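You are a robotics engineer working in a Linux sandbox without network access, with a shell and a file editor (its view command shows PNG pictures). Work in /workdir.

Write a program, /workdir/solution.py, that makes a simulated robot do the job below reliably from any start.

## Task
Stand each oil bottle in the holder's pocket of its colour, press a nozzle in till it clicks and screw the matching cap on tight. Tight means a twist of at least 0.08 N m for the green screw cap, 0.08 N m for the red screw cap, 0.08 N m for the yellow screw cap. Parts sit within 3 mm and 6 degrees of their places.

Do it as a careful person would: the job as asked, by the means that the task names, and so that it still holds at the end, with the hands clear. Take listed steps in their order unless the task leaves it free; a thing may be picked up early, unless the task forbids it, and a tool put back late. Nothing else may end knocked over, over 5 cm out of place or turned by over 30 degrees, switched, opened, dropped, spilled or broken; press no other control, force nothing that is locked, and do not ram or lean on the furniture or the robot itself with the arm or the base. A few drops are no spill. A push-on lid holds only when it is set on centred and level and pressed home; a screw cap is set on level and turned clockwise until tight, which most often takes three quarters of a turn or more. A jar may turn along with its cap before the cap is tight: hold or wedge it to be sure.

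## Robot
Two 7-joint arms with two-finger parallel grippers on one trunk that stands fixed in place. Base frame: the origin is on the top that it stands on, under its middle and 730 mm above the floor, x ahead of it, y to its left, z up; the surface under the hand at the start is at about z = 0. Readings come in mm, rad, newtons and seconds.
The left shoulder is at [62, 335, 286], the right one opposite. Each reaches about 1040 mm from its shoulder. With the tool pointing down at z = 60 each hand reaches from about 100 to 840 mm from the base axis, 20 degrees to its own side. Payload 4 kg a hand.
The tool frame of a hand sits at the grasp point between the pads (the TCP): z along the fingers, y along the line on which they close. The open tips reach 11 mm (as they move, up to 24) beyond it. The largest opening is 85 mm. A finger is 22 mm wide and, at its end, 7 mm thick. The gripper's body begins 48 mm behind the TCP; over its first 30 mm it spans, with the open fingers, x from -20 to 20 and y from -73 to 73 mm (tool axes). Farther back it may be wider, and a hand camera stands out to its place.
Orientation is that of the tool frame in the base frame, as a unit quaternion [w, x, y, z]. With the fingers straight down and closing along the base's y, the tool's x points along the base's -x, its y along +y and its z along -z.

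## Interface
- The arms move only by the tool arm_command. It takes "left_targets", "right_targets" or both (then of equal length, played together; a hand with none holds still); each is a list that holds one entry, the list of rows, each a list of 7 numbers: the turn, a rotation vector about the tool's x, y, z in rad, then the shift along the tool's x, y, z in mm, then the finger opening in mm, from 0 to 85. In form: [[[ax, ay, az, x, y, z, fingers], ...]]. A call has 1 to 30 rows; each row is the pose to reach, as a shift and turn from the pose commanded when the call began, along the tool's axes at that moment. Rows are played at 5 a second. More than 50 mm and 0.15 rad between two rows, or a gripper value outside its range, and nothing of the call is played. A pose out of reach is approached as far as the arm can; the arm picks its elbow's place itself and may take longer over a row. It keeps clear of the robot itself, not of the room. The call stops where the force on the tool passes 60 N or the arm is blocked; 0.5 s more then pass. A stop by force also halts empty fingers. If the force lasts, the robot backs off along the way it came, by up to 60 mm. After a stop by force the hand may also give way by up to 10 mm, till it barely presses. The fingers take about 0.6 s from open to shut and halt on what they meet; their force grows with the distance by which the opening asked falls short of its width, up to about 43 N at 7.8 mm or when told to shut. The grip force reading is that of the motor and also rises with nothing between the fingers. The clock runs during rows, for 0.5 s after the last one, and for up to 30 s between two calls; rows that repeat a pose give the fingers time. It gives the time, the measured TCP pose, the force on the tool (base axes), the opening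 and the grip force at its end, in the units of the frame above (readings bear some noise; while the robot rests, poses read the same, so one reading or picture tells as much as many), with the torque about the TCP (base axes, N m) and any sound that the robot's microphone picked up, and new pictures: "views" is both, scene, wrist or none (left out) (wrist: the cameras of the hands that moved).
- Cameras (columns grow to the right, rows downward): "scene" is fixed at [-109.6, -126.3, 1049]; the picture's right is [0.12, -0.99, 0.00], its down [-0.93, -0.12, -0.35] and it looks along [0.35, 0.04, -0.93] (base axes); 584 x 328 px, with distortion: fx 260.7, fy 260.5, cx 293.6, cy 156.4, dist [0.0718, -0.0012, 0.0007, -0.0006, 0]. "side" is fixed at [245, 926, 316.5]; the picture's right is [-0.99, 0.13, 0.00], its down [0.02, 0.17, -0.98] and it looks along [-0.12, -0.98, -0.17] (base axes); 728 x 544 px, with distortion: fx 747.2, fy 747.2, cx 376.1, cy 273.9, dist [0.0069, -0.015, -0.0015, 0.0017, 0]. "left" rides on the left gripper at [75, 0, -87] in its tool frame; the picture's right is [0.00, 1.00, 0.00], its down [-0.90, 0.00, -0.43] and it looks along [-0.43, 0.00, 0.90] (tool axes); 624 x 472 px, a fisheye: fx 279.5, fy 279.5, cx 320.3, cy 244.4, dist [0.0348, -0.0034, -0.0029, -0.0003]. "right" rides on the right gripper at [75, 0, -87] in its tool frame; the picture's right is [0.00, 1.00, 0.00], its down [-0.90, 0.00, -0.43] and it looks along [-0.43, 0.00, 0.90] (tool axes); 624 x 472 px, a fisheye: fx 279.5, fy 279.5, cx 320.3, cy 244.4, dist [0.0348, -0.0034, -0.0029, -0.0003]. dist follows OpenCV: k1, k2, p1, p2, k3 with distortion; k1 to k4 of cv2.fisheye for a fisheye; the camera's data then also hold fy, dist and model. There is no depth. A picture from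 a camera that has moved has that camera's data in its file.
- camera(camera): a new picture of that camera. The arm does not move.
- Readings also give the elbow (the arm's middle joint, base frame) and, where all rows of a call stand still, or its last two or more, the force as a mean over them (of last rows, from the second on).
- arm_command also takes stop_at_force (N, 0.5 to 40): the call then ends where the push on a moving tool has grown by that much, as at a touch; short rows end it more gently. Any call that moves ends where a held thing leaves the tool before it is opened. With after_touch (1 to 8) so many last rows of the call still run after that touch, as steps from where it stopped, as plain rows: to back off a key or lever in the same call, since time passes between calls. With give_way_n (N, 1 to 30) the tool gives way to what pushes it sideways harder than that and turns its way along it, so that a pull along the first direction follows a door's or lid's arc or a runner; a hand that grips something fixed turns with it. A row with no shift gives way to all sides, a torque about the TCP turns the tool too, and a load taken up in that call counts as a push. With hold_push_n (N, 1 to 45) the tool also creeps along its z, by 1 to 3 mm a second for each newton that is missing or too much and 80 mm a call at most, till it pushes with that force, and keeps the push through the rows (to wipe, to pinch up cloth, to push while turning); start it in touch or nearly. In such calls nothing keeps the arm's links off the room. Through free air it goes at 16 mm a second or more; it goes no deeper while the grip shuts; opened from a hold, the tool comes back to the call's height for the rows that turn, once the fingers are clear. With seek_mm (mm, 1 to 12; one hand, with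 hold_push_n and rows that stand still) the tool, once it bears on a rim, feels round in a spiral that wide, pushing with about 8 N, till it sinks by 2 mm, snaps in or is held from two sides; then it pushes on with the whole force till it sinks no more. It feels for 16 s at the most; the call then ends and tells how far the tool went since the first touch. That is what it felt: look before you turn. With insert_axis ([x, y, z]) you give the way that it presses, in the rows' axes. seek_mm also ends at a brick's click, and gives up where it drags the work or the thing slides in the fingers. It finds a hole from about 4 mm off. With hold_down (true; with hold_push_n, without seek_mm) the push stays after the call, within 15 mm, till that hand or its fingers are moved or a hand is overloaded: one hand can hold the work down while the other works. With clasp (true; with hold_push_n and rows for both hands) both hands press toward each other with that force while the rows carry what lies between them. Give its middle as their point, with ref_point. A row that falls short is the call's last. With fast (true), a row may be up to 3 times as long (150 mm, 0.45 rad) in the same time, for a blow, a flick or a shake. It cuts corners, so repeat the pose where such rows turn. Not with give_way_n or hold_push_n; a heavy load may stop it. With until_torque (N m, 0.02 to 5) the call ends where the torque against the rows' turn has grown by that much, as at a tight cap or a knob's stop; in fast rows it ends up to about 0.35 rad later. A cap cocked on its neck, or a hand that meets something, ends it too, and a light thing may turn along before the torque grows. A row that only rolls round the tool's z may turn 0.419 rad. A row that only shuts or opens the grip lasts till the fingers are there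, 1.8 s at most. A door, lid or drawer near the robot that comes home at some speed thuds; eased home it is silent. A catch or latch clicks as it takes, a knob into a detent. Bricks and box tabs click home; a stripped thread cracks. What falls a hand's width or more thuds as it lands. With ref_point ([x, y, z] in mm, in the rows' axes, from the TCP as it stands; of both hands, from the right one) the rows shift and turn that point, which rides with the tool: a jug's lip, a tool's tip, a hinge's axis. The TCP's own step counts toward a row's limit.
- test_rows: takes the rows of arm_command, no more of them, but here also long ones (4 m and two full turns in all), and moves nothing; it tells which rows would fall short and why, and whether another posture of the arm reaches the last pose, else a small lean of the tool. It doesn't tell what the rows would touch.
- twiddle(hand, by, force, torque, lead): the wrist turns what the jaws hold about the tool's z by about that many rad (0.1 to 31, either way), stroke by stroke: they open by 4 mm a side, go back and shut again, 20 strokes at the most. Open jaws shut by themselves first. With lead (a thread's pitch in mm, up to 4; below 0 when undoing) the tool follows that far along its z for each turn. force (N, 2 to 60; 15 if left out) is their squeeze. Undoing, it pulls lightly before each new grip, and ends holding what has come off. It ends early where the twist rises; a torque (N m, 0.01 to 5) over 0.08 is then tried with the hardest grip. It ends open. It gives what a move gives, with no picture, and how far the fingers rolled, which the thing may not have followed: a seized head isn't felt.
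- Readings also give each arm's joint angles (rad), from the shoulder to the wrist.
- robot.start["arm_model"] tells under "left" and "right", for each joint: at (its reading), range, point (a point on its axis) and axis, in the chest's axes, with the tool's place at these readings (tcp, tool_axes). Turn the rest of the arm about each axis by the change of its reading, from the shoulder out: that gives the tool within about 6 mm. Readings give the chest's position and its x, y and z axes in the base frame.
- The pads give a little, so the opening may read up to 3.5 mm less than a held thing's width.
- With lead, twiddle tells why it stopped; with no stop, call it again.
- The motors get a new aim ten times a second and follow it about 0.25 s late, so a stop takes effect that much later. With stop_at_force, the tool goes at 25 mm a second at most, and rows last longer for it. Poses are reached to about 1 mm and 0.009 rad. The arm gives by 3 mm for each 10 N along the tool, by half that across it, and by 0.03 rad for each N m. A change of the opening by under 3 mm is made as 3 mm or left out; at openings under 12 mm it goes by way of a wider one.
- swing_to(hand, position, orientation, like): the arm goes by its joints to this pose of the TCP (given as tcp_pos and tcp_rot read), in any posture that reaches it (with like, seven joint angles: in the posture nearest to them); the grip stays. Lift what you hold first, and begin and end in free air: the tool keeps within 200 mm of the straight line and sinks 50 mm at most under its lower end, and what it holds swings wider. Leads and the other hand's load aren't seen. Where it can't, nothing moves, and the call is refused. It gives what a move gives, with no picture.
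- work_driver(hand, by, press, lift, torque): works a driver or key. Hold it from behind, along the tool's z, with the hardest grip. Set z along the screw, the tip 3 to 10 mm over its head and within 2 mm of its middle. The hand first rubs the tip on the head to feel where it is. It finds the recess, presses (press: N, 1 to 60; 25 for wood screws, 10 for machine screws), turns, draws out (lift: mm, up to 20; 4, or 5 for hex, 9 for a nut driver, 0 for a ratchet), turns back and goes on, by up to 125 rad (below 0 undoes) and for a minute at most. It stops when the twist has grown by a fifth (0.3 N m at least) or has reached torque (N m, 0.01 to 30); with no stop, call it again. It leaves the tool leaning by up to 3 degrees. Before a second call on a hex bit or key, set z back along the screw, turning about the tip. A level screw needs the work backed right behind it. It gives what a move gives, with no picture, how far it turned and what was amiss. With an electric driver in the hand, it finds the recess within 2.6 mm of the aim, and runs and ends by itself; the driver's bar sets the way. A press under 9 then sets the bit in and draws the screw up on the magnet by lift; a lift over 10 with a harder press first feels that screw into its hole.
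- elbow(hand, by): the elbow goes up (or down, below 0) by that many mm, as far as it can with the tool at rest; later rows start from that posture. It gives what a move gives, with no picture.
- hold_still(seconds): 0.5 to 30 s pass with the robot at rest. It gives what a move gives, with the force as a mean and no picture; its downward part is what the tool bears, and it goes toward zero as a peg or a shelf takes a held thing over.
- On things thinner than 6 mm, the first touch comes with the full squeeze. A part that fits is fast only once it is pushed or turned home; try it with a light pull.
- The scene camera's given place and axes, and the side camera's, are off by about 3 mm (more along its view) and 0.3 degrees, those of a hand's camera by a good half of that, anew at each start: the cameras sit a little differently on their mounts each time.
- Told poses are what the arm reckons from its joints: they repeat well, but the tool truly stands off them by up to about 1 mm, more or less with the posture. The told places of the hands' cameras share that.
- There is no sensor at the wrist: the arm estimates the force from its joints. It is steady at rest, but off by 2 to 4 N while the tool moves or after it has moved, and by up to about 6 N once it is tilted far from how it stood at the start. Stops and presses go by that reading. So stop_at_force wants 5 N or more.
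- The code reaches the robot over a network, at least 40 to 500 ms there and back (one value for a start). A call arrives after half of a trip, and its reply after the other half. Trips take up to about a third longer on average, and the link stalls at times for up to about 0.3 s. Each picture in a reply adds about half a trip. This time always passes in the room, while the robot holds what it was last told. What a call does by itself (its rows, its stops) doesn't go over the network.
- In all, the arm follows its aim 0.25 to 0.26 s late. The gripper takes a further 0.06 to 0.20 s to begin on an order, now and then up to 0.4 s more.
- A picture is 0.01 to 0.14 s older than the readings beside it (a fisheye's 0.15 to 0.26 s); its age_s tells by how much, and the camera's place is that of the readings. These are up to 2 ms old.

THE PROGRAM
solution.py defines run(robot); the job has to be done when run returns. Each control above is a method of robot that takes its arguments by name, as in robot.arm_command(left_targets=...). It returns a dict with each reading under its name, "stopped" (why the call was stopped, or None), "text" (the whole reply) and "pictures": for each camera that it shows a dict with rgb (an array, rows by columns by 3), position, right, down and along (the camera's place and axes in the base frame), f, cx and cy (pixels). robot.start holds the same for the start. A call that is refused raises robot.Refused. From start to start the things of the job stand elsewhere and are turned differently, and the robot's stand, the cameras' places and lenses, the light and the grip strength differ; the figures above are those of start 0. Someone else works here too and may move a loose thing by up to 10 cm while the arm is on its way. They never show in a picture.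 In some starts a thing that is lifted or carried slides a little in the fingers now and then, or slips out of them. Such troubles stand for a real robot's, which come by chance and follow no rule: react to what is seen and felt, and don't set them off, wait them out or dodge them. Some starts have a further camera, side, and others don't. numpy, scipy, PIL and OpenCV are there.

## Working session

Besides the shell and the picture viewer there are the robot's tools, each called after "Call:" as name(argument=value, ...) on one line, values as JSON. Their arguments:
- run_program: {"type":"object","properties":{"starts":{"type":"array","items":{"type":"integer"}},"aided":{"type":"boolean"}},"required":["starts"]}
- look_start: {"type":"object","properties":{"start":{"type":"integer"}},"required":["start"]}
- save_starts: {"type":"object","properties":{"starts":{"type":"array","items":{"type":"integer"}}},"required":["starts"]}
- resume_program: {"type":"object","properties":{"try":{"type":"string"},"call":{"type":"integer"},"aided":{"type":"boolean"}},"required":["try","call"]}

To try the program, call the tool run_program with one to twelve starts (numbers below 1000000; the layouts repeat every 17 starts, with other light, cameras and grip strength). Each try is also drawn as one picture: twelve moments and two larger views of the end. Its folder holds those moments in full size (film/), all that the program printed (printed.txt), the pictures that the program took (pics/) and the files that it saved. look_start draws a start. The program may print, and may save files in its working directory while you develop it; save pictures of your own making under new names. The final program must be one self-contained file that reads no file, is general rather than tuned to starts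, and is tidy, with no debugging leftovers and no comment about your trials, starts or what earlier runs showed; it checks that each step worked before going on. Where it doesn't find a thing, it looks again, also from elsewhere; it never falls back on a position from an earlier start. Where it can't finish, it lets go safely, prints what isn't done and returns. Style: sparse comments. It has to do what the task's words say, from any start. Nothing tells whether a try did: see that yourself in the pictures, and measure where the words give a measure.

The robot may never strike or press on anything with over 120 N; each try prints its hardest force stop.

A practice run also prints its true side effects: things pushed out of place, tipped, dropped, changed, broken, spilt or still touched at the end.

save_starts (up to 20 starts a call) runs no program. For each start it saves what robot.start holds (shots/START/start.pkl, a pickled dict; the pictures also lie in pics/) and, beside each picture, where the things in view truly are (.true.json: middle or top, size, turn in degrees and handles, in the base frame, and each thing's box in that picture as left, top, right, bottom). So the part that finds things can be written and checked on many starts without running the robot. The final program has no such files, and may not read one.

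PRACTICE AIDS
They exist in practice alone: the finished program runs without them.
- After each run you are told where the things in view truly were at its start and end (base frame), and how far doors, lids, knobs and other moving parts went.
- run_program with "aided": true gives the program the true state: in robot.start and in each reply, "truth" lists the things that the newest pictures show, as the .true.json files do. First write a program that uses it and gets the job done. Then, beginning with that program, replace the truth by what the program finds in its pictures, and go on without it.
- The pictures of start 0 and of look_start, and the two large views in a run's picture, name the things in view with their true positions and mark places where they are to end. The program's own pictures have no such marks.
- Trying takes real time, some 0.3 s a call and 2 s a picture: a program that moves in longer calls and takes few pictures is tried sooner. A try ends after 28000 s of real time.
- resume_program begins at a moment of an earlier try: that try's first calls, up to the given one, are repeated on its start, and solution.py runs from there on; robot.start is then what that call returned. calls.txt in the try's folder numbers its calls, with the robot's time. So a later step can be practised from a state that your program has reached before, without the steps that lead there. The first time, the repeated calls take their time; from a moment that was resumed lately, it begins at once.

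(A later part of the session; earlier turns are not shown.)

```bash
cd /workdir && cat src/a_geometry.py src/c_arm.py
```

```text
"""Stands three oil bottles in their holder, presses a nozzle into each and screws the caps on.

Lengths are in mm and angles in rad. Poses are 4x4 matrices in the base frame.
"""
import copy
import itertools
from collections import namedtuple

import cv2
import numpy as np
from scipy.ndimage import gaussian_filter1d, map_coordinates, maximum_filter
from scipy.sparse.csgraph import dijkstra
from scipy.spatial.transform import Rotation

X, Y, Z = np.eye(3)
DEG = np.pi / 180
HANDS = ("left", "right")
COLOURS = ("green", "red", "yellow")


class Trouble(Exception):
    """A step did not work; the job may go on after a fresh look."""


class Changed(Trouble):
    """A plan no longer holds, through no fault of the grip."""


# ---------------------------------------------------------------- geometry

def unit(v):
    return v / np.maximum(np.linalg.norm(v, axis=-1, keepdims=True), 1e-9)


def length(v):
    return np.linalg.norm(v, axis=-1)


def turn(vector):
    return Rotation.from_rotvec(vector).as_matrix()


def turn_vector(R):
    return Rotation.from_matrix(R).as_rotvec()


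def pose(position=(0, 0, 0), R=np.eye(3)):
    T = np.eye(4)
    T[:3, :3], T[:3, 3] = R, position
    return T


def frame(y, z):
    """Rotation whose z is as given and whose y is as near to the given one as can be."""
    z = unit(z)
    x = unit(np.cross(y, z))
    return np.stack([x, np.cross(z, x), z], -1)


def heading(angle):
    return np.array([np.cos(angle), np.sin(angle), 0.0])


def moved(T, shift):
    return pose(T[:3, 3] + shift, T[:3, :3])


def apply(T, points):
    return np.asarray(points, float) @ np.swapaxes(T[..., :3, :3], -1, -2) + (
        T[:3, 3] if T.ndim == 2 else T[:, None, :3, 3])


def inverse(T):
    return np.linalg.inv(T)


def apart(A, B):
    """Distance and angle between two poses."""
    return length(A[:3, 3] - B[:3, 3]), length(turn_vector(A[:3, :3].T @ B[:3, :3]))


def between(A, B, step=25.0, angle=0.1):
    """Evenly spaced poses from just after A up to B."""
    shift, spin = B[:3, 3] - A[:3, 3], turn_vector(A[:3, :3].T @ B[:3, :3])
    n = int(max(length(shift) / step, length(spin) / angle)) + 1
    share = np.arange(1, n + 1)[:, None] / n
    poses = np.tile(np.eye(4), (n, 1, 1))
    poses[:, :3, :3], poses[:, :3, 3] = A[:3, :3] @ turn(share * spin), A[:3, 3] + share * shift
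    return poses


def through(corners, step=25.0, angle=0.1):
    return np.concatenate([between(a, b, step, angle) for a, b in zip(corners, corners[1:])])


def ring(z, hx, hy=None, r=None, cx=0.0, cy=0.0, n=7):
    """Outline of a rounded rectangle at height z; a circle if only hx is given."""
    hy, r = (hx, hx) if hy is None else (hy, r)
    a = np.concatenate([(k + np.linspace(0, 1, n)) * np.pi / 2 for k in range(4)])
    sx, sy = np.repeat([1, -1, -1, 1], n), np.repeat([1, 1, -1, -1], n)
    points = np.stack([cx + sx * (hx - r) + r * np.cos(a), cy + sy * (hy - r) + r * np.sin(a), 0 * a + z], 1)
    return points[length(points - np.roll(points, 1, 0)) > 1e-6]


class Solid(namedtuple("Solid", "T half r")):
    """A box with its four upright edges rounded, which may also be a cylinder."""

    def distance(self, points):
        q = np.abs((points - self.T[:3, 3]) @ self.T[:3, :3]) - (np.array(self.half) - (self.r, self.r, 0))
        x, y, z = q[..., 0], q[..., 1], q[..., 2]
        side = np.hypot(np.maximum(x, 0), np.maximum(y, 0)) + np.minimum(np.maximum(x, y), 0) - self.r
        return np.hypot(np.maximum(side, 0), np.maximum(z, 0)) + np.minimum(np.maximum(side, z), 0)

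    def grown(self, by):
        return Solid(self.T, np.array(self.half) + by, self.r + by)

    def corners(self):
        return apply(self.T, np.vstack([ring(s * self.half[2], *self.half[:2], self.r, n=4) for s in (-1, 1)]))


def rod(a, b, r):
    a, b = np.array(a, float), np.array(b, float)
    return Solid(pose((a + b) / 2, frame(np.array([0.3, 0.8, 0.52]), b - a)), (r, r, length(b - a) / 2), r)


def clearance(points, radii, solids, reach=60.0):
    """Least gap between each set of balls and the solids; gaps above reach count as reach."""
    flat = points.reshape(-1, 3)
    radii = np.broadcast_to(radii, points.shape[:-1]).ravel()
    gaps = np.full(len(flat), reach)
    squares = np.einsum("ij,ij->i", flat, flat)
    for solid in solids:
        centre = solid.T[:3, 3]
        near = np.flatnonzero(squares - 2 * flat @ centre + centre @ centre
                              < (radii + reach + length(solid.half)) ** 2)
        if len(near):
            gaps[near] = np.minimum(gaps[near], solid.distance(flat[near]) - radii[near])
    return gaps.reshape(points.shape[:-1]).min(-1)


# ---------------------------------------------------------------- the things

BOTTLE_HEIGHT, CAP_HEIGHT = 118.0, 38.5
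PLUG_LENGTH, COLLAR_TOP, NOZZLE_HEIGHT = 8.0, 18.0, 27.0
HOLDER_HEIGHT, POCKET_PITCH, POCKET_FLOOR = 41.0, 85.0, 8.0
# Height of a part's foot over the foot of its bottle.
NOZZLE_HOME, CAP_LOOSE, CAP_TIGHT = 111.0, 109.0, 103.0

# Each shape is a list of convex pieces; its origin is the middle of its foot.
SHAPES = {
    "bottle": [np.vstack([ring(0, 22.4, 13.4, 7.5), ring(86, 22.4, 13.4, 7.5), ring(94, 20, 13, 8.5), ring(103, 11.5)]),
               np.vstack([ring(103, 9.7), ring(BOTTLE_HEIGHT, 9.7)])],
    "cap": [np.vstack([ring(0, 14.1), ring(37.5, 14.1), ring(CAP_HEIGHT, 13.2)])],
    "nozzle": [np.vstack([ring(0, 5.1), ring(1.2, 6.3), ring(PLUG_LENGTH, 6.3)]),
               np.vstack([ring(PLUG_LENGTH, 9), ring(COLLAR_TOP, 9)]),
               np.vstack([ring(COLLAR_TOP, 4.7), ring(NOZZLE_HEIGHT, 2.6)])],
    "holder": [np.vstack([ring(0, 130, 35, 0), ring(HOLDER_HEIGHT, 130, 35, 0)])],
    "stand": [np.vstack([ring(0, 65, 20, 0), ring(14, 65, 20, 0)])],
    "carton": [np.vstack([ring(0, 180, 140, 0), ring(200, 180, 140, 0)])],
    "leaflet": [np.vstack([ring(0, 210, 1, 0, cy=-95), ring(265, 210, 1, 0, cy=64)])],
}


def bounding_solid(piece):
    low, high = piece.min(0), piece.max(0)
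    half = (high - low) / 2
    return Solid(pose((low + high) / 2), half, half[0] if length(piece[:, :2]).max() < half[0] + 0.1 else 0.0)


SOLIDS = {kind: [bounding_solid(piece) for piece in pieces] for kind, pieces in SHAPES.items()}
SOLIDS["bottle"][0] = SOLIDS["bottle"][0]._replace(r=6.0).grown(0.6)
SOLIDS["holder"].append(Solid(pose((0, 0, 3)), (152, 11, 3), 0.0))
SOLIDS["leaflet"] = [Solid(pose((0, -15.5, 132.5), turn(-31 * DEG * X)), (210, 3, 156), 0.0),
                     Solid(pose((0, 0, 2)), (210, 97, 2), 0.0),
                     Solid(pose((0, 48, 85)), (150, 40, 85), 0.0)]


class Thing:
    def __init__(self, kind, colour):
        self.kind, self.colour = kind, colour
        self.T, self.last, self.absent, self.failures = None, None, False, 0
        self.lose()

    def lose(self):
        self.last = self.last if self.T is None else self.T
        self.T, self.seat, self.done, self.clicked = None, None, False, False
        self.views, self.evidence, self.doubts, self.looks = [], 0.0, 0, 0

    def __str__(self):
        return f"{self.colour} {self.kind}"

    @property
    def axis(self):
        return self.T[:3, 2]

    @property
    def centre(self):
        return self.T[:3, 3] + self.axis * height(self.kind) / 2

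    @property
    def upright(self):
        return self.axis[2] > 0.96

    def solids(self, T=None):
        T = self.T if T is None else T
        return [solid._replace(T=T @ solid.T) for solid in SOLIDS[self.kind]]


def height(kind):
    return SHAPES[kind][-1][:, 2].max()


def standing(xy, yaw=0.0, z=0.0):
    return pose((xy[0], xy[1], z), turn(yaw * Z))


def lowest(kind, T):
    return apply(T, np.vstack(SHAPES[kind]))[:, 2].min()


def resting(kind, centre, R, level=0.0):
    """Pose of a thing that is turned by R and rests on a level with its middle over centre."""
    T = pose(np.append(centre[:2], 0) - R[:, 2] * height(kind) / 2, R)
    return moved(T, Z * (level - lowest(kind, T)))


# ---------------------------------------------------------------- the robot's shape

OPEN = 85.0
CAMERA_IN_TOOL = pose((75, 0, -87), frame(np.array([-0.9, 0, -0.43]), np.array([-0.43, 0, 0.9])))
MAST = [rod((0, 0, 0), (0, 0, 80), 46), Solid(pose((-19, 0, 89)), (91, 25, 11), 8.0),
        rod((0, 0, 90), (-240, 0, 930), 21), Solid(pose((-150, 0, 900)), (150, 130, 120), 0.0)]


def tip_reach(opening):
    """How far the fingertips stand out beyond the TCP."""
    return np.sqrt(57.0 ** 2 - (opening / 2 - 6) ** 2) - 32.65


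def finger_joints(opening):
    """Knuckles of the finger on the +y side as (y, z): inner link, outer link, each from palm to finger."""
    half, tip = opening / 2, tip_reach(opening)
    swing = 0.8 * (1 - opening / OPEN) - 0.117
    return np.array([(13.2, -77), (half + 7.7, tip - 44.5),
                     (30.6 + 31.7 * np.cos(swing), -83.3 + 31.7 * np.sin(swing)), (half + 25.5, tip - 51)])


def hand_balls(opening):
    """The hand as balls (x, y, z, radius) in the tool frame."""
    half, tip = opening / 2, tip_reach(opening)
    a, b, c, d = finger_joints(opening)
    finger = [(x, half + y, tip - z, 1) for x in (-10, -3.3, 3.3, 10) for y in (1, 6.5) for z in (1, 9, 18, 28)]
    finger += [(x, half + 10, tip - z, 3) for x in (-5, 5) for z in (11, 20, 30)]
    finger += [(x, *p, 7) for x in (-13, 13) for p in np.linspace(a, b, 5)]
    finger += [(x, *p, 7.5) for x in (-8, 8) for p in [*np.linspace(c, d, 5), (b + d) / 2]]
    finger += [(0, 22, -86, 20), (-45, 5, -95, 14), (-45, 5, -109, 14), (60, 10, -152, 17), (60, 30, -152, 17)]
    body = [(27 * np.cos(t), 27 * np.sin(t), -114, 12) for t in np.arange(8) * np.pi / 4]
    body += [(0, 0, -96, 30), (81, 0, -99, 21), (54, 0, -113, 8), (0, 0, -309, 56)]
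    body += [(0, 0, z, 41) for z in (-145, -175, -205, -235, -265)]
    finger = np.array(finger, float)
    balls = np.vstack([finger, finger * (1, -1, 1, 1), body])
    balls[:, 3] += np.clip(-balls[:, 2] / 25, 0, 6)
    return balls


def finger_solids(tool, opening):
    """What of a hand can hide things from its own camera."""
    half, tip = opening / 2, tip_reach(opening)
    a, b, c, d = finger_joints(opening)
    solids = [Solid(tool @ pose((0, 0, -92)), (34, 45, 29), 0.0)]
    for side in (1, -1):
        solids.append(Solid(tool @ pose((0, side * (half + 4.2), tip - 19)), (11.6, 4, 19.8), 0.0))
        solids.append(Solid(tool @ pose((0, side * (half + 11), tip - 27)), (8, 4, 20), 0.0))
        for p, q, wide in ((a, b, 20.5), (c, d, 15), (b, d, 15)):
            p, q = np.array([0, side * p[0], p[1]]), np.array([0, side * q[0], q[1]])
            solids.append(Solid(tool @ pose((p + q) / 2, frame(X, q - p)), (7, wide, length(q - p) / 2 + 7), 0.0))
    return solids


def thing_balls(kind, T):
    """A part at T as balls."""
    balls = {"nozzle": [(0, 0, 6, 7), (0, 0, 13, 10), (0, 0, 23, 4.5)],
             "cap": [(*p, 5) for z in (4, 19, 35) for p in ring(z, 10, n=3)],
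             "bottle": [(*p, 5) for z in range(4, 95, 12) for p in ring(z, 18.5, 9.5, 2, n=2)] + [(0, 0, 110, 12)]}
    balls = np.array(balls[kind], float)
    return np.c_[apply(T, balls[:, :3]), balls[:, 3]]


def hand_clearance(poses, balls, solids, floor=0.0):
    """Gap between balls that ride with the tool and the solids; the gap to the table counts floor more."""
    points = apply(poses, balls[:, :3])
    table = (points[..., 2] - balls[:, 3]).min(-1) + floor
    return np.minimum(clearance(points, balls[:, 3], solids, 40.0), table)


def euler_zyz(R):
    """Euler angles with the first within a quarter turn of zero, and their twin."""
    a = np.stack([np.arctan2(R[..., 1, 2], R[..., 0, 2]), np.arccos(np.clip(R[..., 2, 2], -1, 1)),
                  np.arctan2(R[..., 2, 1], -R[..., 2, 0])], -1)
    return a, np.stack([wrap(a[..., 0] + np.pi), -a[..., 1], wrap(a[..., 2] + np.pi)], -1)


def wrap(angle):
    return (angle + np.pi) % (2 * np.pi) - np.pi


class Arm:
    """Kinematics of one arm."""

    def __init__(self, hand, start):
        model = start["arm_model"][hand]
        chest = pose(start["chest position"], np.array(start["chest axes"]).T)
        self.hand, self.side = hand, 1 if hand == "left" else -1
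        self.at, self.limits = np.array(model["at"]), np.array(model["range"])
        self.points = apply(chest, model["point"])
        self.axes = unit(np.array(model["axis"]) @ chest[:3, :3].T)
        _, y, z = np.array(model["tool_axes"])
        self.tool = chest @ pose(model["tcp"], frame(y, z))
        tool, points, axes = (a[0] for a in self.forward(np.zeros((1, 7))))
        self.signs = np.sign(axes.sum(1))
        self.tool_at_zero = tool[:3, :3]
        self.shoulder = np.append(points[0, :2], points[1, 2])
        self.upper, self.fore, self.wrist = np.diff([points[1, 2], points[3, 2], points[5, 2], tool[2, 3]])
        self.column = [rod(self.shoulder * (1, 1, 0), self.shoulder - 60 * Z, 47),
                       rod(self.shoulder - 75 * Z, self.shoulder + 60 * Z, 68),
                       Solid(pose(self.shoulder * (1, 1, 0) + (-40, 0, 45)), (14, 28, 45), 0.0)]

    def forward(self, q):
        """Tool poses, joint points and joint axes for rows of joint angles."""
        R, shift, points, axes = np.tile(np.eye(3), (len(q), 1, 1)), np.zeros((len(q), 3)), [], []
        for point, axis, angle in zip(self.points, self.axes, (q - self.at).T):
            points.append(R @ point + shift)
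            axes.append(R @ axis)
            K = np.cross(np.eye(3), axis)
            R = R @ (np.eye(3) + np.sin(angle)[:, None, None] * K + (1 - np.cos(angle))[:, None, None] * (K @ K))
            shift = points[-1] - R @ point
        tool = np.tile(np.eye(4), (len(q), 1, 1))
        tool[:, :3, :3], tool[:, :3, 3] = R @ self.tool[:3, :3], R @ self.tool[:3, 3] + shift
        return tool, np.stack(points, 1), np.stack(axes, 1)

    def solve(self, poses, swivel):
        """Approximate joint angles with the elbow swivelled away from straight up; NaN where out of reach."""
        reach = poses[:, :3, 3] - self.wrist * poses[:, :3, 2] - self.shoulder
        span = length(reach)
        along = reach / span[:, None]
        with np.errstate(invalid="ignore"):
            lift = np.arccos((self.upper ** 2 + span ** 2 - self.fore ** 2) / (2 * self.upper * span))[:, None]
        across = unit(np.cross(Z, along))
        out = np.cos(swivel) * np.cross(along, across) + np.sin(swivel) * across
        upper = np.cos(lift) * along + np.sin(lift) * out
        fore = (reach - self.upper * upper) / self.fore
        hinge = unit(np.cross(upper, fore)) * self.signs[3]
        a, b = euler_zyz(frame(hinge, upper))
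        shoulder = np.where(np.abs(a[:, 2:]) < np.abs(b[:, 2:]), a, b)
        a, b = euler_zyz(np.swapaxes(frame(hinge, fore), 1, 2) @ poses[:, :3, :3] @ self.tool_at_zero.T)
        wrist = np.where(np.abs(a[:, :1]) < np.abs(b[:, :1]) + 1.2 * np.sign(a[:, 1:2] * self.signs[5]), a, b)
        bend = np.arccos(np.clip((upper * fore).sum(1), -1, 1)) * self.signs[3]
        return np.c_[shoulder, bend, wrist] * self.signs

    def slack(self, q):
        """Distance of the nearest joint from its end; negative where q is not a posture."""
        return np.nan_to_num(np.minimum(q - self.limits[:, 0], self.limits[:, 1] - q).min(-1), nan=-1.0)

    def follow(self, q, poses):
        """Postures in which the arm goes through the poses with the least joint motion, or None."""
        postures = []
        for goal in poses:
            for _ in range(8):
                tool, points, axes = (a[0] for a in self.forward(q[None]))
                error = np.r_[(goal[:3, 3] - tool[:3, 3]) / 300, turn_vector(goal[:3, :3] @ tool[:3, :3].T)]
                if length(error) < 0.004:
                    break
                J = np.c_[np.cross(axes, tool[:3, 3] - points) / 300, axes].T
                q = q + J.T @ np.linalg.solve(J @ J.T + 1e-3 * np.eye(6), error)
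            else:
                return None
            if self.slack(q) < 0.03 or q[3] < 0.3:
                return None
            postures.append(q)
        return np.array(postures)

    def link_solids(self, q, opening):
        tool, points, _ = (a[0] for a in self.forward(q[None]))
        hand = Solid(tool @ pose((15, 0, -72)), (85, max(48, opening / 2 + 32), 97), 30.0)
        return [rod(points[1], points[3], 52), rod(points[3], points[5], 50), hand,
                rod(points[3] - 55 * Z, points[3] + 55 * Z, 62),
                rod(points[5] - 50 * tool[:3, 2], points[6], 50)]

    def link_clearance(self, q, solids):
        """Gap between the arm's two long links and the solids, the table, or its own hand."""
        tool, points, _ = self.forward(q)
        shoulder, elbow, wrist = points[:, 1], points[:, 3], points[:, 5]
        upper = np.linspace(shoulder, elbow, 8, axis=1)[:, 2:]
        links = np.concatenate([upper, np.linspace(elbow, wrist, 7, axis=1)[:, 1:]], 1)
        radii = np.array([48, 48, 48, 48, 52, 62, 52, 48, 44, 44, 48, 54])
        gap = np.minimum(clearance(links, radii, solids), (links[..., 2] - radii).min(1))
        hand = apply(tool, [(0, 0, -220), (0, 0, -140), (0, 0, -50), (70, 0, -110), (60, 0, -150)])
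        own = length(hand[:, :, None] - upper[:, None]) - np.array([42, 55, 60, 28, 45])[:, None] - 50
        return np.minimum(gap, own.min((1, 2)))
```

```bash
cd /workdir && cat src/d_body.py src/e_vision.py
```

```text
# ---------------------------------------------------------------- moving

def slab(top):
    return Solid(pose((0, 0, top - 500)), (3000, 3000, 500), 0.0)


def downward(yaw=0.0):
    """Tool pointing down, with the camera on the side opposite to yaw."""
    return turn(yaw * Z) @ np.diag([-1.0, 1.0, -1.0])


class Body:
    """The robot: its readings, and moves that keep track of the commanded poses."""

    def __init__(self, robot):
        self.robot, self.reading = robot, robot.start
        self.arms = {hand: Arm(hand, robot.start) for hand in HANDS}
        self.aim = {hand: self.tool(hand) for hand in HANDS}
        self.opening = {hand: min(self.width(hand), OPEN) for hand in HANDS}
        self.parks = {hand: self.park_posture(arm) for hand, arm in self.arms.items()}
        self.random, self.sounds = np.random.default_rng(0), ""

    @staticmethod
    def park_posture(arm):
        T = pose(arm.shoulder + (235, arm.side * 200, 120), downward(arm.side * 100 * DEG))
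        return arm.follow(arm.solve(T[None], 0.0)[0], [T])[0]

    def tool(self, hand):
        w, *v = self.reading[hand + "_tcp_rot"]
        return pose(self.reading[hand + "_tcp_pos"], Rotation.from_quat([*v, w]).as_matrix())

    def joints(self, hand):
        return np.array(self.reading[hand + "_joint angles"])

    def width(self, hand):
        return self.reading[hand + "_gripper_width"]

    def force(self, hand):
        return np.array(self.reading[hand + "_force"])

    def call(self, name, **arguments):
        try:
            reply = getattr(self.robot, name)(**arguments)
        except self.robot.Refused as refusal:
            raise Trouble(f"{name} was refused: {refusal}") from None
        self.reading = {**self.reading, **reply}
        self.sounds += str(reply.get("heard", ""))
        dbg_call(self, name, arguments, reply)  #DBG
        return reply

    def rows(self, hand, poses):
        steps = inverse(self.aim[hand]) @ poses
        rows = np.c_[turn_vector(steps[:, :3, :3]), steps[:, :3, 3], np.full(len(steps), self.opening[hand])]
        return {hand + "_targets": [rows.tolist()]}

    def play(self, hand, poses, **options):
        """Goes through the poses; tells whether the last one was reached without a stop."""
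        poses = np.array(poses)
        while len(poses):
            reach = length(turn_vector(self.aim[hand][:3, :3].T @ poses[:30, :3, :3]))
            count = int(np.argmax(reach > 2.8)) or 30
            part, poses = poses[:count], poses[count:]
            reply = self.call("arm_command", **self.rows(hand, part), **options)
            if reply["stopped"] or "out of reach" in reply["text"] or "hold_push_n" in options:
                self.aim[hand] = self.tool(hand)
                return False
            self.aim[hand] = part[-1]
        return True

    def go(self, hand, *corners, step=30.0, angle=0.12, **options):
        return self.play(hand, through([self.aim[hand], *corners], step, angle), **options)

    def must_go(self, hand, *corners, **options):
        if not self.go(hand, *corners, **options):
            raise Trouble(f"the {hand} hand was stopped on its way")

    def jaws(self, hand, opening):
        self.opening[hand] = float(np.clip(opening, 0, OPEN))
        self.play(hand, [self.aim[hand]] * 3)

    def can_follow(self, hand, poses):
        """Asks the robot whether it would reach these poses, one after another."""
        poses = poses[np.unique(np.linspace(0, len(poses) - 1, 30).round().astype(int))]
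        try:
            text = self.robot.test_rows(**self.rows(hand, poses))["text"]
            dbg("test_rows", text[:400]) if "every row is in reach" not in text else 0  #DBG
            return "every row is in reach" in text
        except self.robot.Refused:
            return False

    def own_solids(self, hand, parked=False):
        """What of the robot this hand's arm must avoid: (for the hand, for the links)."""
        other = HANDS[hand == "left"]
        q = self.parks[other] if parked else self.joints(other)
        rest = MAST + self.arms[other].column + self.arms[other].link_solids(q, OPEN)
        return rest + self.arms[hand].column, rest

    def swing_gap(self, hand, q, solids):
        arm = self.arms[hand]
        for_hand, for_links = self.own_solids(hand)
        gap = hand_clearance(arm.forward(q)[0], hand_balls(self.opening[hand]), solids + for_hand)
        return np.minimum(gap, arm.link_clearance(q, solids + for_links))

    def route(self, hand, goal, solids, margin):
        """Postures between which straight joint moves stay clear, from a lazily checked random road map, or None."""
        arm, start = self.arms[hand], self.joints(hand)
        margin = min(margin, *(self.swing_gap(hand, np.array([start, goal]), solids) - 2))

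        def clear(a, b):
            return self.swing_gap(hand, np.linspace(a, b, int(np.abs(b - a).max() / 0.04) + 2), solids).min() > margin

        if clear(start, goal):
            return [start, goal]
        nodes = []
        for q in np.linspace(start, goal, 5):
            T = arm.forward(q[None])[0][0]
            for shift in ((0, 0, 70), (0, 0, 160), (90, 0, 90), (150, 0, 220), (0, 0, 280)):
                lifted = arm.follow(q, between(T, moved(T, shift), 60))
                nodes += [] if lifted is None else [lifted[-1]]
            nodes += [np.append(self.parks[hand][:6], q[6]), *(q + self.random.normal(0, 0.35, (12, 7)))]
        nodes = np.array(nodes)
        nodes = nodes[(arm.slack(nodes) > 0.05) & (arm.forward(nodes)[0][:, 2, 2] < -0.3)]
        nodes = np.vstack([start, goal, nodes[self.swing_gap(hand, nodes, solids) > margin + 5]])
        steps = np.abs(nodes[:, None] - nodes)
        cost = steps.max(-1) + 0.3 * steps[..., :6].sum(-1) + 0.4
        passed = set()
        for _ in range(400):
            total, before = dijkstra(cost, indices=0, return_predecessors=True)
            if np.isinf(total[1]):
                break
            path = [1]
            while path[0]:
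                path.insert(0, before[path[0]])
            for edge in zip(path, path[1:]):
                if edge not in passed and not clear(*nodes[list(edge)]):
                    cost[edge] = cost[edge[::-1]] = 0
                    break
                passed.add(edge)
            else:
                return list(nodes[path])

    def swing(self, hand, goal, solids):
        """Takes the arm to a posture, in swings short enough to run as they were checked."""
        arm = self.arms[hand]
        route = next(filter(None, (self.route(hand, goal, solids, margin) for margin in np.linspace(22, 12, 8))), None)
        if route is None:
            raise Trouble(f"no clear way for the {hand} arm")
        for a, b in zip(route, route[1:]):
            for q in np.linspace(a, b, int(np.abs(b - a)[:6].max() / 0.9) + 2)[1:]:
                T = arm.forward(q[None])[0][0]
                *v, w = Rotation.from_matrix(T[:3, :3]).as_quat().tolist()
                reply = self.call("swing_to", hand=hand, position=T[:3, 3].tolist(), orientation=[w, *v],
                                  like=q.tolist())
                arrived = not reply["stopped"] and apart(self.tool(hand), T)[0] < 4
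                self.aim[hand] = T if arrived else self.tool(hand)
                if not arrived:
                    raise Trouble(f"the {hand} arm was stopped in a swing")

    def park(self, hand, solids):
        q = self.parks[hand]
        distance, angle = apart(self.tool(hand), self.arms[hand].forward(q[None])[0][0])
        if distance > 10 or angle > 0.1 or np.abs(self.joints(hand) - q).max() > 0.7:
            self.swing(hand, q, solids)


# ---------------------------------------------------------------- seeing

def ramp(value, low, high):
    return np.clip((value - low) / (high - low), 0, 1)


def log_colour(rgb):
    """Redness, blueness and lightness."""
    log = np.log(rgb + np.float32(5))
    return np.stack([log[..., 0] - log[..., 1], log[..., 2] - log[..., 1], log.mean(-1)], -1)


# How well a colour, taken relative to the table's, goes with each material.
TONES = {
    "green": lambda a, b, l: ramp(-a, 0.1, 0.3) * ramp(-b, -0.15, 0.0),
    "red": lambda a, b, l: ramp(a + 0.35 * b, 0.22, 0.45),
    "yellow": lambda a, b, l: ramp(-b, 0.3, 0.65) * ramp(0.07 - 0.27 * b - a, -0.05, 0.05) * ramp(a, -0.25, -0.1),
    "white": lambda a, b, l: np.clip(l + 2 * np.minimum(b, 0.2) - 2 * np.maximum(abs(a + 0.05) - 0.1, 0), -0.6, 1.5),
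    "wood": lambda a, b, l: ramp(a - 0.4 * b, 0.1, 0.25) * ramp(a + 0.27 * b, -0.02, 0.08) * ramp(-b, 0.0, 0.1),
    "light": lambda a, b, l: 5 + 1.5 * l,
}
TABLE_POINTS = np.stack(np.meshgrid(np.arange(0, 760, 12.0), np.arange(-450, 560, 12.0), [0.0]), -1).reshape(-1, 3)


class View:
    """A picture, its camera, and the parts of the robot that were in the way."""

    def __init__(self, picture, tool=None, screens=()):
        self.R = np.array([picture["right"], picture["down"], picture["along"]])
        self.told = self.eye = np.array(picture["position"], float)
        self.K = np.array([[picture["f"], 0, picture["cx"]], [0, picture["fy"], picture["cy"]], [0, 0, 1]])
        self.dist, self.fisheye = np.array(picture["dist"], float), picture["model"] == "fisheye"
        self.rgb, self.tool, self.screens = picture["rgb"], tool, list(screens)
        self.trust = 1.0 if tool is not None else 0.3
        self.table = np.array([0.1, -0.25, 4.6])

    def table_colours(self, solids):
        points = TABLE_POINTS[self.sees(TABLE_POINTS, solids)]
        return log_colour(self.sample(self.project(points))), length(points - self.eye) ** -2.0

    def gauge(self, tint, solids):
        """Takes the bare table, whose tint in this camera is known, as the reference for all colours."""
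        colours, weight = self.table_colours(solids)
        bare = length((colours[:, :2] - tint) / (0.04, 0.07)) < 1
        self.table = np.append(tint, np.average(colours[bare, 2], 0, weight[bare]) if bare.sum() > 10 else 4.5)

    def project(self, points):
        x, y, z = np.moveaxis((points - self.eye) @ self.R.T, -1, 0)
        d = self.dist
        if self.fisheye:
            r = np.hypot(x, y) + 1e-9
            t = np.minimum(np.arctan2(r, z), 1.5)
            s = t * (1 + t ** 2 * (d[0] + t ** 2 * (d[1] + t ** 2 * (d[2] + t ** 2 * d[3])))) / r
            u, v = x * s, y * s
        else:
            z = np.maximum(z, np.hypot(x, y) / 1.7 + 1e-9)
            x, y = x / z, y / z
            r = x * x + y * y
            s = 1 + r * (d[0] + r * (d[1] + r * d[4]))
            u, v = x * s + 2 * d[2] * x * y + d[3] * (r + 2 * x * x), y * s + d[2] * (r + 2 * y * y) + 2 * d[3] * x * y
        return np.stack([u, v], -1) * self.K.diagonal()[:2] + self.K[:2, 2]

    def rays(self, pixels):
        undistort = cv2.fisheye.undistortPoints if self.fisheye else cv2.undistortPoints
        flat = undistort(np.array(pixels, float).reshape(-1, 1, 2), self.K, self.dist).reshape(-1, 2)
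        return unit(np.c_[flat, np.ones(len(flat))] @ self.R)

    def sees(self, points, solids=()):
        """Which points are in the picture and not behind a solid."""
        flat = points.reshape(-1, 3)
        size = np.array(self.rgb.shape[1::-1])
        seen = (np.abs(self.project(flat) - size / 2) < size / 2 - 4).all(1)
        seen &= unit(flat - self.eye) @ self.R[2] > (0.55 if self.fisheye else 0.52)
        for solid in self.screens + list(solids):
            index = np.flatnonzero(seen)
            start = (self.eye - solid.T[:3, 3]) @ solid.T[:3, :3]
            if (np.abs(start) > solid.half).any():
                way = solid.T[:3, :3].T @ (flat[index] - self.eye).T + 1e-9
                middle, span = -start[:, None] / way, np.array(solid.half)[:, None] / np.abs(way)
                seen[index] = np.maximum((middle - span).max(0), 0) > np.minimum((middle + span).min(0), 1)
        return seen.reshape(points.shape[:-1])

    def narrowed(self, solids, point, size):
        """This view with just those screens and solids that may hide a thing at a point."""
        view, way = copy.copy(self), np.linspace(self.eye, point, 24)
        view.screens = [s for s in self.screens + list(solids)
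                        if s.distance(way).min() < size + s.r / 2 + length(self.eye - point) / 40]
        return view

    def shaded(self, point):
        """This view with the table round a point as the reference for lightness, if it is darker there."""
        view, around = copy.copy(self), point * (1, 1, 0) + ring(0, 24, n=5)
        around = around[self.sees(around)]
        if len(around) > 3:
            light = np.median(log_colour(self.sample(self.project(around)))[:, 2])
            view.table = np.append(self.table[:2], min(self.table[2], light))
        return view

    def sample(self, pixels):
        flat = pixels.reshape(-1, 2)
        rgb = [map_coordinates(self.rgb[..., k], flat.T[::-1], np.float32, 1, "nearest") for k in range(3)]
        return np.stack(rgb, -1).reshape(*pixels.shape[:-1], 3)

    def tone(self, name, rgb):
        return TONES[name](*np.moveaxis(log_colour(rgb) - self.table, -1, 0))

    def scale(self, point):
        """Pixels for each mm at a point."""
        return self.K[0, 0] / length(point - self.eye)

    def outline(self, pieces):
        """Points on the silhouette of convex pieces, and the outward normals there in the picture."""
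        middle = np.vstack(pieces).mean(0)
        R = frame(self.R[1], unit(np.vstack(pieces) - self.eye).mean(0))
        step = max(1.5 / self.scale(middle), np.ptp(np.vstack(pieces), axis=0).max() / 60)

        def flatten(points):
            local = (points - self.eye) @ R
            return (1000 * local[:, :2] / np.maximum(local[:, 2:], 1)).astype(np.float32)

        rims = [piece[cv2.convexHull(flatten(piece), returnPoints=False)[:, 0]] for piece in pieces]
        points, tangents = [], []
        for rim in rims:
            edges = np.roll(rim, -1, 0) - rim
            ends = np.cumsum(length(edges))
            along = np.arange(step / 2, ends[-1], step)
            k = np.searchsorted(ends, along)
            on = rim[k] + edges[k] - unit(edges[k]) * (ends[k] - along)[:, None]
            free = np.ones(len(on), bool)
            for other in rims:
                if other is not rim:
                    corners = flatten(other)
                    sides, to = unit(np.roll(corners, -1, 0) - corners), flatten(on)[:, None] - corners
                    free &= (sides[:, 0] * to[..., 1] - sides[:, 1] * to[..., 0]).min(1) < -0.3
            points.append(on[free])
            tangents.append(unit(edges[k])[free])
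        points = np.vstack(points)
        tangents = unit(self.project(points + 0.1 * np.vstack(tangents)) - self.project(points))
        return points, tangents[:, ::-1] * (1, -1)

    def edges(self, points, normals, tone, reach):
        """Offset in pixels of the material's edge along each normal, and how plain that edge is."""
        steps = np.arange(-int(2 * reach) - 4, int(2 * reach) + 5) / 2
        rgb = self.sample(self.project(points)[:, None] + steps[:, None] * normals[:, None])
        rgb = gaussian_filter1d(rgb, 1.0, axis=1)
        if tone == "any":
            colour = log_colour(rgb) * (2.0, 2.0, 1.5)
            contrast = np.clip(length(colour[:, :-8] - colour[:, 8:]) - 0.1, 0, 1)
        else:
            match = self.tone(tone, rgb)
            contrast = np.clip(match[:, :-8] - match[:, 8:], 0, 1) * ramp(match[:, :-8], -0.3, 0.2)
        slope = length(rgb[:, 5:-3] - rgb[:, 3:-5])
        best = np.argmax(contrast * np.sqrt(slope) * (1 - 0.5 * (steps[4:-4] / reach) ** 2), 1)
        rows = np.arange(len(best))[:, None]
        near = np.clip(best[:, None] + np.arange(-2, 3), 0, slope.shape[1] - 1)
        weight = (slope[rows, near] - slope[rows, near].min(1, keepdims=True)) ** 2 + 1e-6
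        return (steps[4 + near] * weight).sum(1) / weight.sum(1), contrast[rows[:, 0], best]


# Flat patches with a plain edge: outline, the way they face, and their tone, or None for a dark hole.
MARKS = {"bottle": [(ring(BOTTLE_HEIGHT, 6.5), Z, None)]
         + [(np.array([(x, side * 14, z) for x in (-14.3, 14.3) for z in (35, 79)]), side * Y, "white") for side in (1, -1)],
         "holder": [(ring(HOLDER_HEIGHT, 24.8, 15.3, 7.5, cx=k * POCKET_PITCH), Z, None) for k in (-1, 0, 1)]}
# Below these heights an outline is blurred by shadows and reflections.
PLAIN_ABOVE = {"bottle": 65.0, "holder": 3.0}
Model = namedtuple("Model", "pieces tone marks above")
Fit = namedtuple("Fit", "T score seen")


def model_of(kind, colour):
    return Model(SHAPES[kind], colour, MARKS.get(kind, []), PLAIN_ABOVE.get(kind, -1.0))


def contour(view, model, T, solids=()):
    """The visible edges of a model as (points, normals, tone), and the share of them that is visible."""
    points, normals = view.outline([apply(T, piece) for piece in model.pieces])
    plain = (points - T[:3, 3]) @ T[:3, 2] > model.above
    lines = [(points[plain], normals[plain], model.tone)]
    for corners, facing, tone in model.marks:
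        if unit(view.eye - apply(T, corners.mean(0))) @ T[:3, :3] @ facing > (0.12 if tone else 0.3):
            points, normals = view.outline([apply(T, corners)])
            lines.append((points, normals, tone) if tone else (points, -normals, "light"))
    seen = [view.sees(points, solids) for points, _, _ in lines]
    lines = [(points[s], normals[s], tone) for (points, normals, tone), s in zip(lines, seen) if s.any()]
    return lines, np.concatenate(seen).sum() / max(sum(map(len, seen)), 1)


def robust_step(J, offset, trust, spread):
    step = np.zeros(J.shape[1])
    for softness in (3, 1.5, 1, 1):
        weight = trust / (1 + ((offset - J @ step) / (spread * softness)) ** 2)
        step = np.linalg.solve(J.T * weight @ J + 0.05 * np.eye(len(step)), J.T * weight @ offset)
    return step


def fit(views, model, T, solids=(), shifts=(X, Y), turns=(Z,), reach=8.0):
    """Moves a model along shifts and about turns until its outline lies on the edges in the views."""
    middle = (np.vstack(model.pieces).min(0) + np.vstack(model.pieces).max(0)) / 2
    size = length(np.vstack(model.pieces) - middle).max()
    views = [view.narrowed(solids, apply(T, middle), size + reach) for view in views]
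    views = [view for view in views if view.sees(apply(T, np.vstack(model.pieces))).any()]
    if size < 30:
        views = [view.shaded(apply(T, middle)) for view in views]
    moves = np.array([np.r_[v, 0, 0, 0] for v in shifts] + [np.r_[0, 0, 0, v] / size for v in turns]).reshape(-1, 6)
    for reach in np.geomspace(reach, min(reach, 1.0), 6) if len(moves) else ():
        centre, rows = apply(T, middle), [np.zeros((0, len(moves) + 3))]
        for view in views:
            pixels = max(reach * view.scale(centre), 2.0 if view.tool is not None else 3.0)
            for points, normals, tone in contour(view, model, T)[0]:
                offset, plain = view.edges(points, normals, tone, pixels)
                nudged = points + 0.1 * (moves[:, None, :3] + np.cross(moves[:, None, 3:], points - centre))
                slopes = 10 * ((view.project(nudged) - view.project(points)) * normals).sum(-1)
                rows.append(np.c_[slopes.T, offset, ramp(plain, 0.05, 0.5) * view.trust ** 2, 0 * offset + pixels / 3])
        rows = np.vstack(rows)
        twist = robust_step(rows[:, :-3], *rows[:, -3:].T) @ moves
        R = turn(twist[3:])
        T = pose(centre + twist[:3] - R @ centre, R) @ T
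    score = weight = seen = 0.0
    for view in views:
        lines, share = contour(view, model, T)
        scale = view.scale(apply(T, middle))
        slack = max(0.8, 0.6 * scale, 0.012 * size * scale) * (1 if view.tool is not None else 2.5)
        if share > 0.15:
            offset, plain = np.hstack([view.edges(*line, 2 * slack) for line in lines])
            score += np.mean(ramp(plain, 0.1, 0.45) * np.exp(-0.5 * (offset / slack) ** 2)) * share * scale * view.trust
            weight += share * scale * view.trust
            seen += share * min(1.0, 1.6 * scale if size < 80 else 1) * (view.trust if size < 200 else 1)
    return Fit(T, score / max(weight, 1e-6), seen)


def table_tint(views):
    """The commonest tint of the table in views of one camera."""
    tints = np.vstack([view.table_colours([])[0][:, :2] for view in views] + [[(0.1, -0.25)]])
    tints = tints[length((tints - (0.1, -0.25)) / (0.17, 0.22)) < 1]
    near = length((tints[::max(1, len(tints) // 150), None] - tints) / (0.03, 0.05)) < 1
    return tints[near[np.argmax(near.sum(1))]].mean(0)


def spots(z, xs, ys, cy=0.0):
    """Points at every pairing of the given x and y, to both sides."""
    return np.unique([(i * x, cy + j * y, z) for x in xs for y in ys for i in (1, -1) for j in (1, -1)], axis=0)


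# For the search: cell size, number of headings, points that should show the thing and points that should not.
PROBES = {
    "holder": (6, 30, [spots(41, (0, 42, 85, 122), [26]), spots(41, (42, 122), [0])],
               [spots(41, (20, 60, 110), [52]), spots(41, (0, 12, 73, 85, 97, 148), [0])]),
    "stand": (6, 18, [spots(14, (20, 56), [12])], [spots(14, (0, 45), [34]), spots(14, [80], [10])]),
    "carton": (14, 24, [spots(z, (0, 80, 160), (0, 120)) for z in (15, 185)],
               [spots(z, *xy) for z in (0, 200) for xy in (((0, 130), [175]), ([215], (0, 100)))]),
    "leaflet": (10, 60, [spots(z, (0, 100, 190), [0], 0.6 * z - 95) for z in (20, 130, 245)],
                [spots(z, xs, [0], 0.6 * z - 95) for z, xs in ((20, [240]), (130, [240]), (245, [240]), (300, (0, 150)))]
                + [spots(0, (0, 100, 190), [0], -125)]),
    "bottle": (4, 1, [ring(z, 8, n=2) for z in (12, 55, 95)], [ring(z, 38, n=3) for z in (55, 95)]),
    "fallen": (4, 12, [spots(20, (32, 50), [0]), spots(20, (10, 32), [16])], [spots(20, (0, 35), [40]), spots(20, [82], [8])]),
    "cap": (4, 1, [ring(14, 6, n=2)], [ring(14, 30, n=3)]),
    "nozzle": (3, 1, [ring(11, 3, n=2)], [ring(11, 20, n=3)]),
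}


def search(views, kind, tone, area, solids, count):
    """The likeliest places (x, y, heading) of a thing that rests on the level z of an area."""
    cell, headings, inside, outside = PROBES[kind]
    (x0, x1), (y0, y1), level = area
    margin = int(length(np.vstack(outside)[:, :2]).max() / cell) + 2
    xs, ys = (np.arange(a - margin * cell, b + margin * cell, cell) for a, b in ((x0, x1), (y0, y1)))
    layers = {}
    for z in set(np.vstack(inside + outside)[:, 2]):
        points = np.stack(np.broadcast_arrays(xs[:, None], ys, float(z + level)), -1).astype(np.float32)
        total, weight = 0.0, 0.1
        for view in views:
            seen = view.sees(points[1::3, 1::3], solids).astype(np.float32)
            seen = cv2.resize(seen, points.shape[1::-1]) ** 2 * view.scale(points)
            rgb = cv2.remap(view.rgb, view.project(points).astype(np.float32), None, cv2.INTER_LINEAR)
            total, weight = total + seen * np.maximum(view.tone(tone, rgb), -(kind == "nozzle")), weight + seen
        layers[z] = (total / weight).astype(np.float32)
    angles = np.arange(headings) / headings * (2 * np.pi if kind == "leaflet" else np.pi)
    scores = np.zeros((headings, len(xs) - 2 * margin, len(ys) - 2 * margin), np.float32)
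    for score, angle in zip(scores, angles):
        for points, sign in ((np.vstack(inside), 1), (np.vstack(outside), -1)):
            for (i, j, _), z in zip(np.round(points @ turn(angle * Z).T / cell).astype(int) + margin, points[:, 2]):
                score += sign / len(points) * layers[z][i:i + score.shape[0], j:j + score.shape[1]]
    best = scores.max(0)
    peaks = np.argwhere((best == maximum_filter(best, 7)) & (best > 0.12))
    peaks = peaks[np.argsort(-best[tuple(peaks.T)])[:count]]
    return [(xs[i + margin], ys[j + margin], angles[scores[:, i, j].argmax()]) for i, j in peaks]


def open_end(views, T, solids):
    """Evidence that the foot of a cap is its open end: a closed end is evenly lit, an open one is not."""
    evidence = 0.0
    for z, sign in ((0.0, 1), (CAP_HEIGHT, -1)):
        disc = apply(T, np.vstack([ring(z, r, n=n) for r, n in ((2, 2), (4.5, 4), (7, 6), (9, 7))]))
        for view in views:
            facing = -sign * unit(view.eye - disc.mean(0)) @ T[:3, 2]
            if facing > 0.25 and view.sees(disc, solids).all():
                spread = np.ptp(np.percentile(log_colour(view.sample(view.project(disc)))[:, 2], (8, 92)))
                plain = min(1, facing * view.scale(disc[0]) / 0.45) ** 2 * view.trust
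                dbg('end', sign, round(facing, 2), round(view.scale(disc[0]), 2), round(spread, 2)) if VERB else 0  #DBG
                evidence += sign * np.clip((spread - 0.42) / 0.25, -0.8, 1.3) * plain
    return evidence


VERB = False  #DBG
def camera_error(views):
    """How far a hand camera sits from its told place, in the tool's axes, as the open finger pads show it."""
    lines = [((11, 49.2, 7), (11, 49.2, -22), 20), ((11, 44, 7), (11, 44, -22), 12), ((-7, 42.5, 10.9), (7, 42.5, 10.9), 20),
             ((-10.7, 42.5, 5), (-10.7, 42.5, -21), 24), ((11, 44, 7.2), (11, 48, 8), 6)]
    points = np.vstack([np.linspace(*line) * (1, side, 1) for line in lines for side in (1, -1)])
    smooth = [cv2.GaussianBlur(np.sqrt(view.rgb.astype(np.float32)), (0, 0), 0.9) for view in views]
    edges = np.sqrt(np.median([length(np.dstack([cv2.Sobel(s, -1, 1, 0), cv2.Sobel(s, -1, 0, 1)])) for s in smooth], 0))
    view, error = views[0], np.zeros(3)
    for step, n in ((0.6, 11), (0.2, 4), (0.06, 4)):
        tries = error + step * np.array(list(itertools.product(range(-n, n + 1), repeat=3)))
        pixels = view.project(apply(view.tool, points - tries[:, None]) + view.eye - view.told)
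        error = tries[map_coordinates(edges, np.moveaxis(pixels, -1, 0)[::-1], order=1).sum(1).argmax()]
    return error
```

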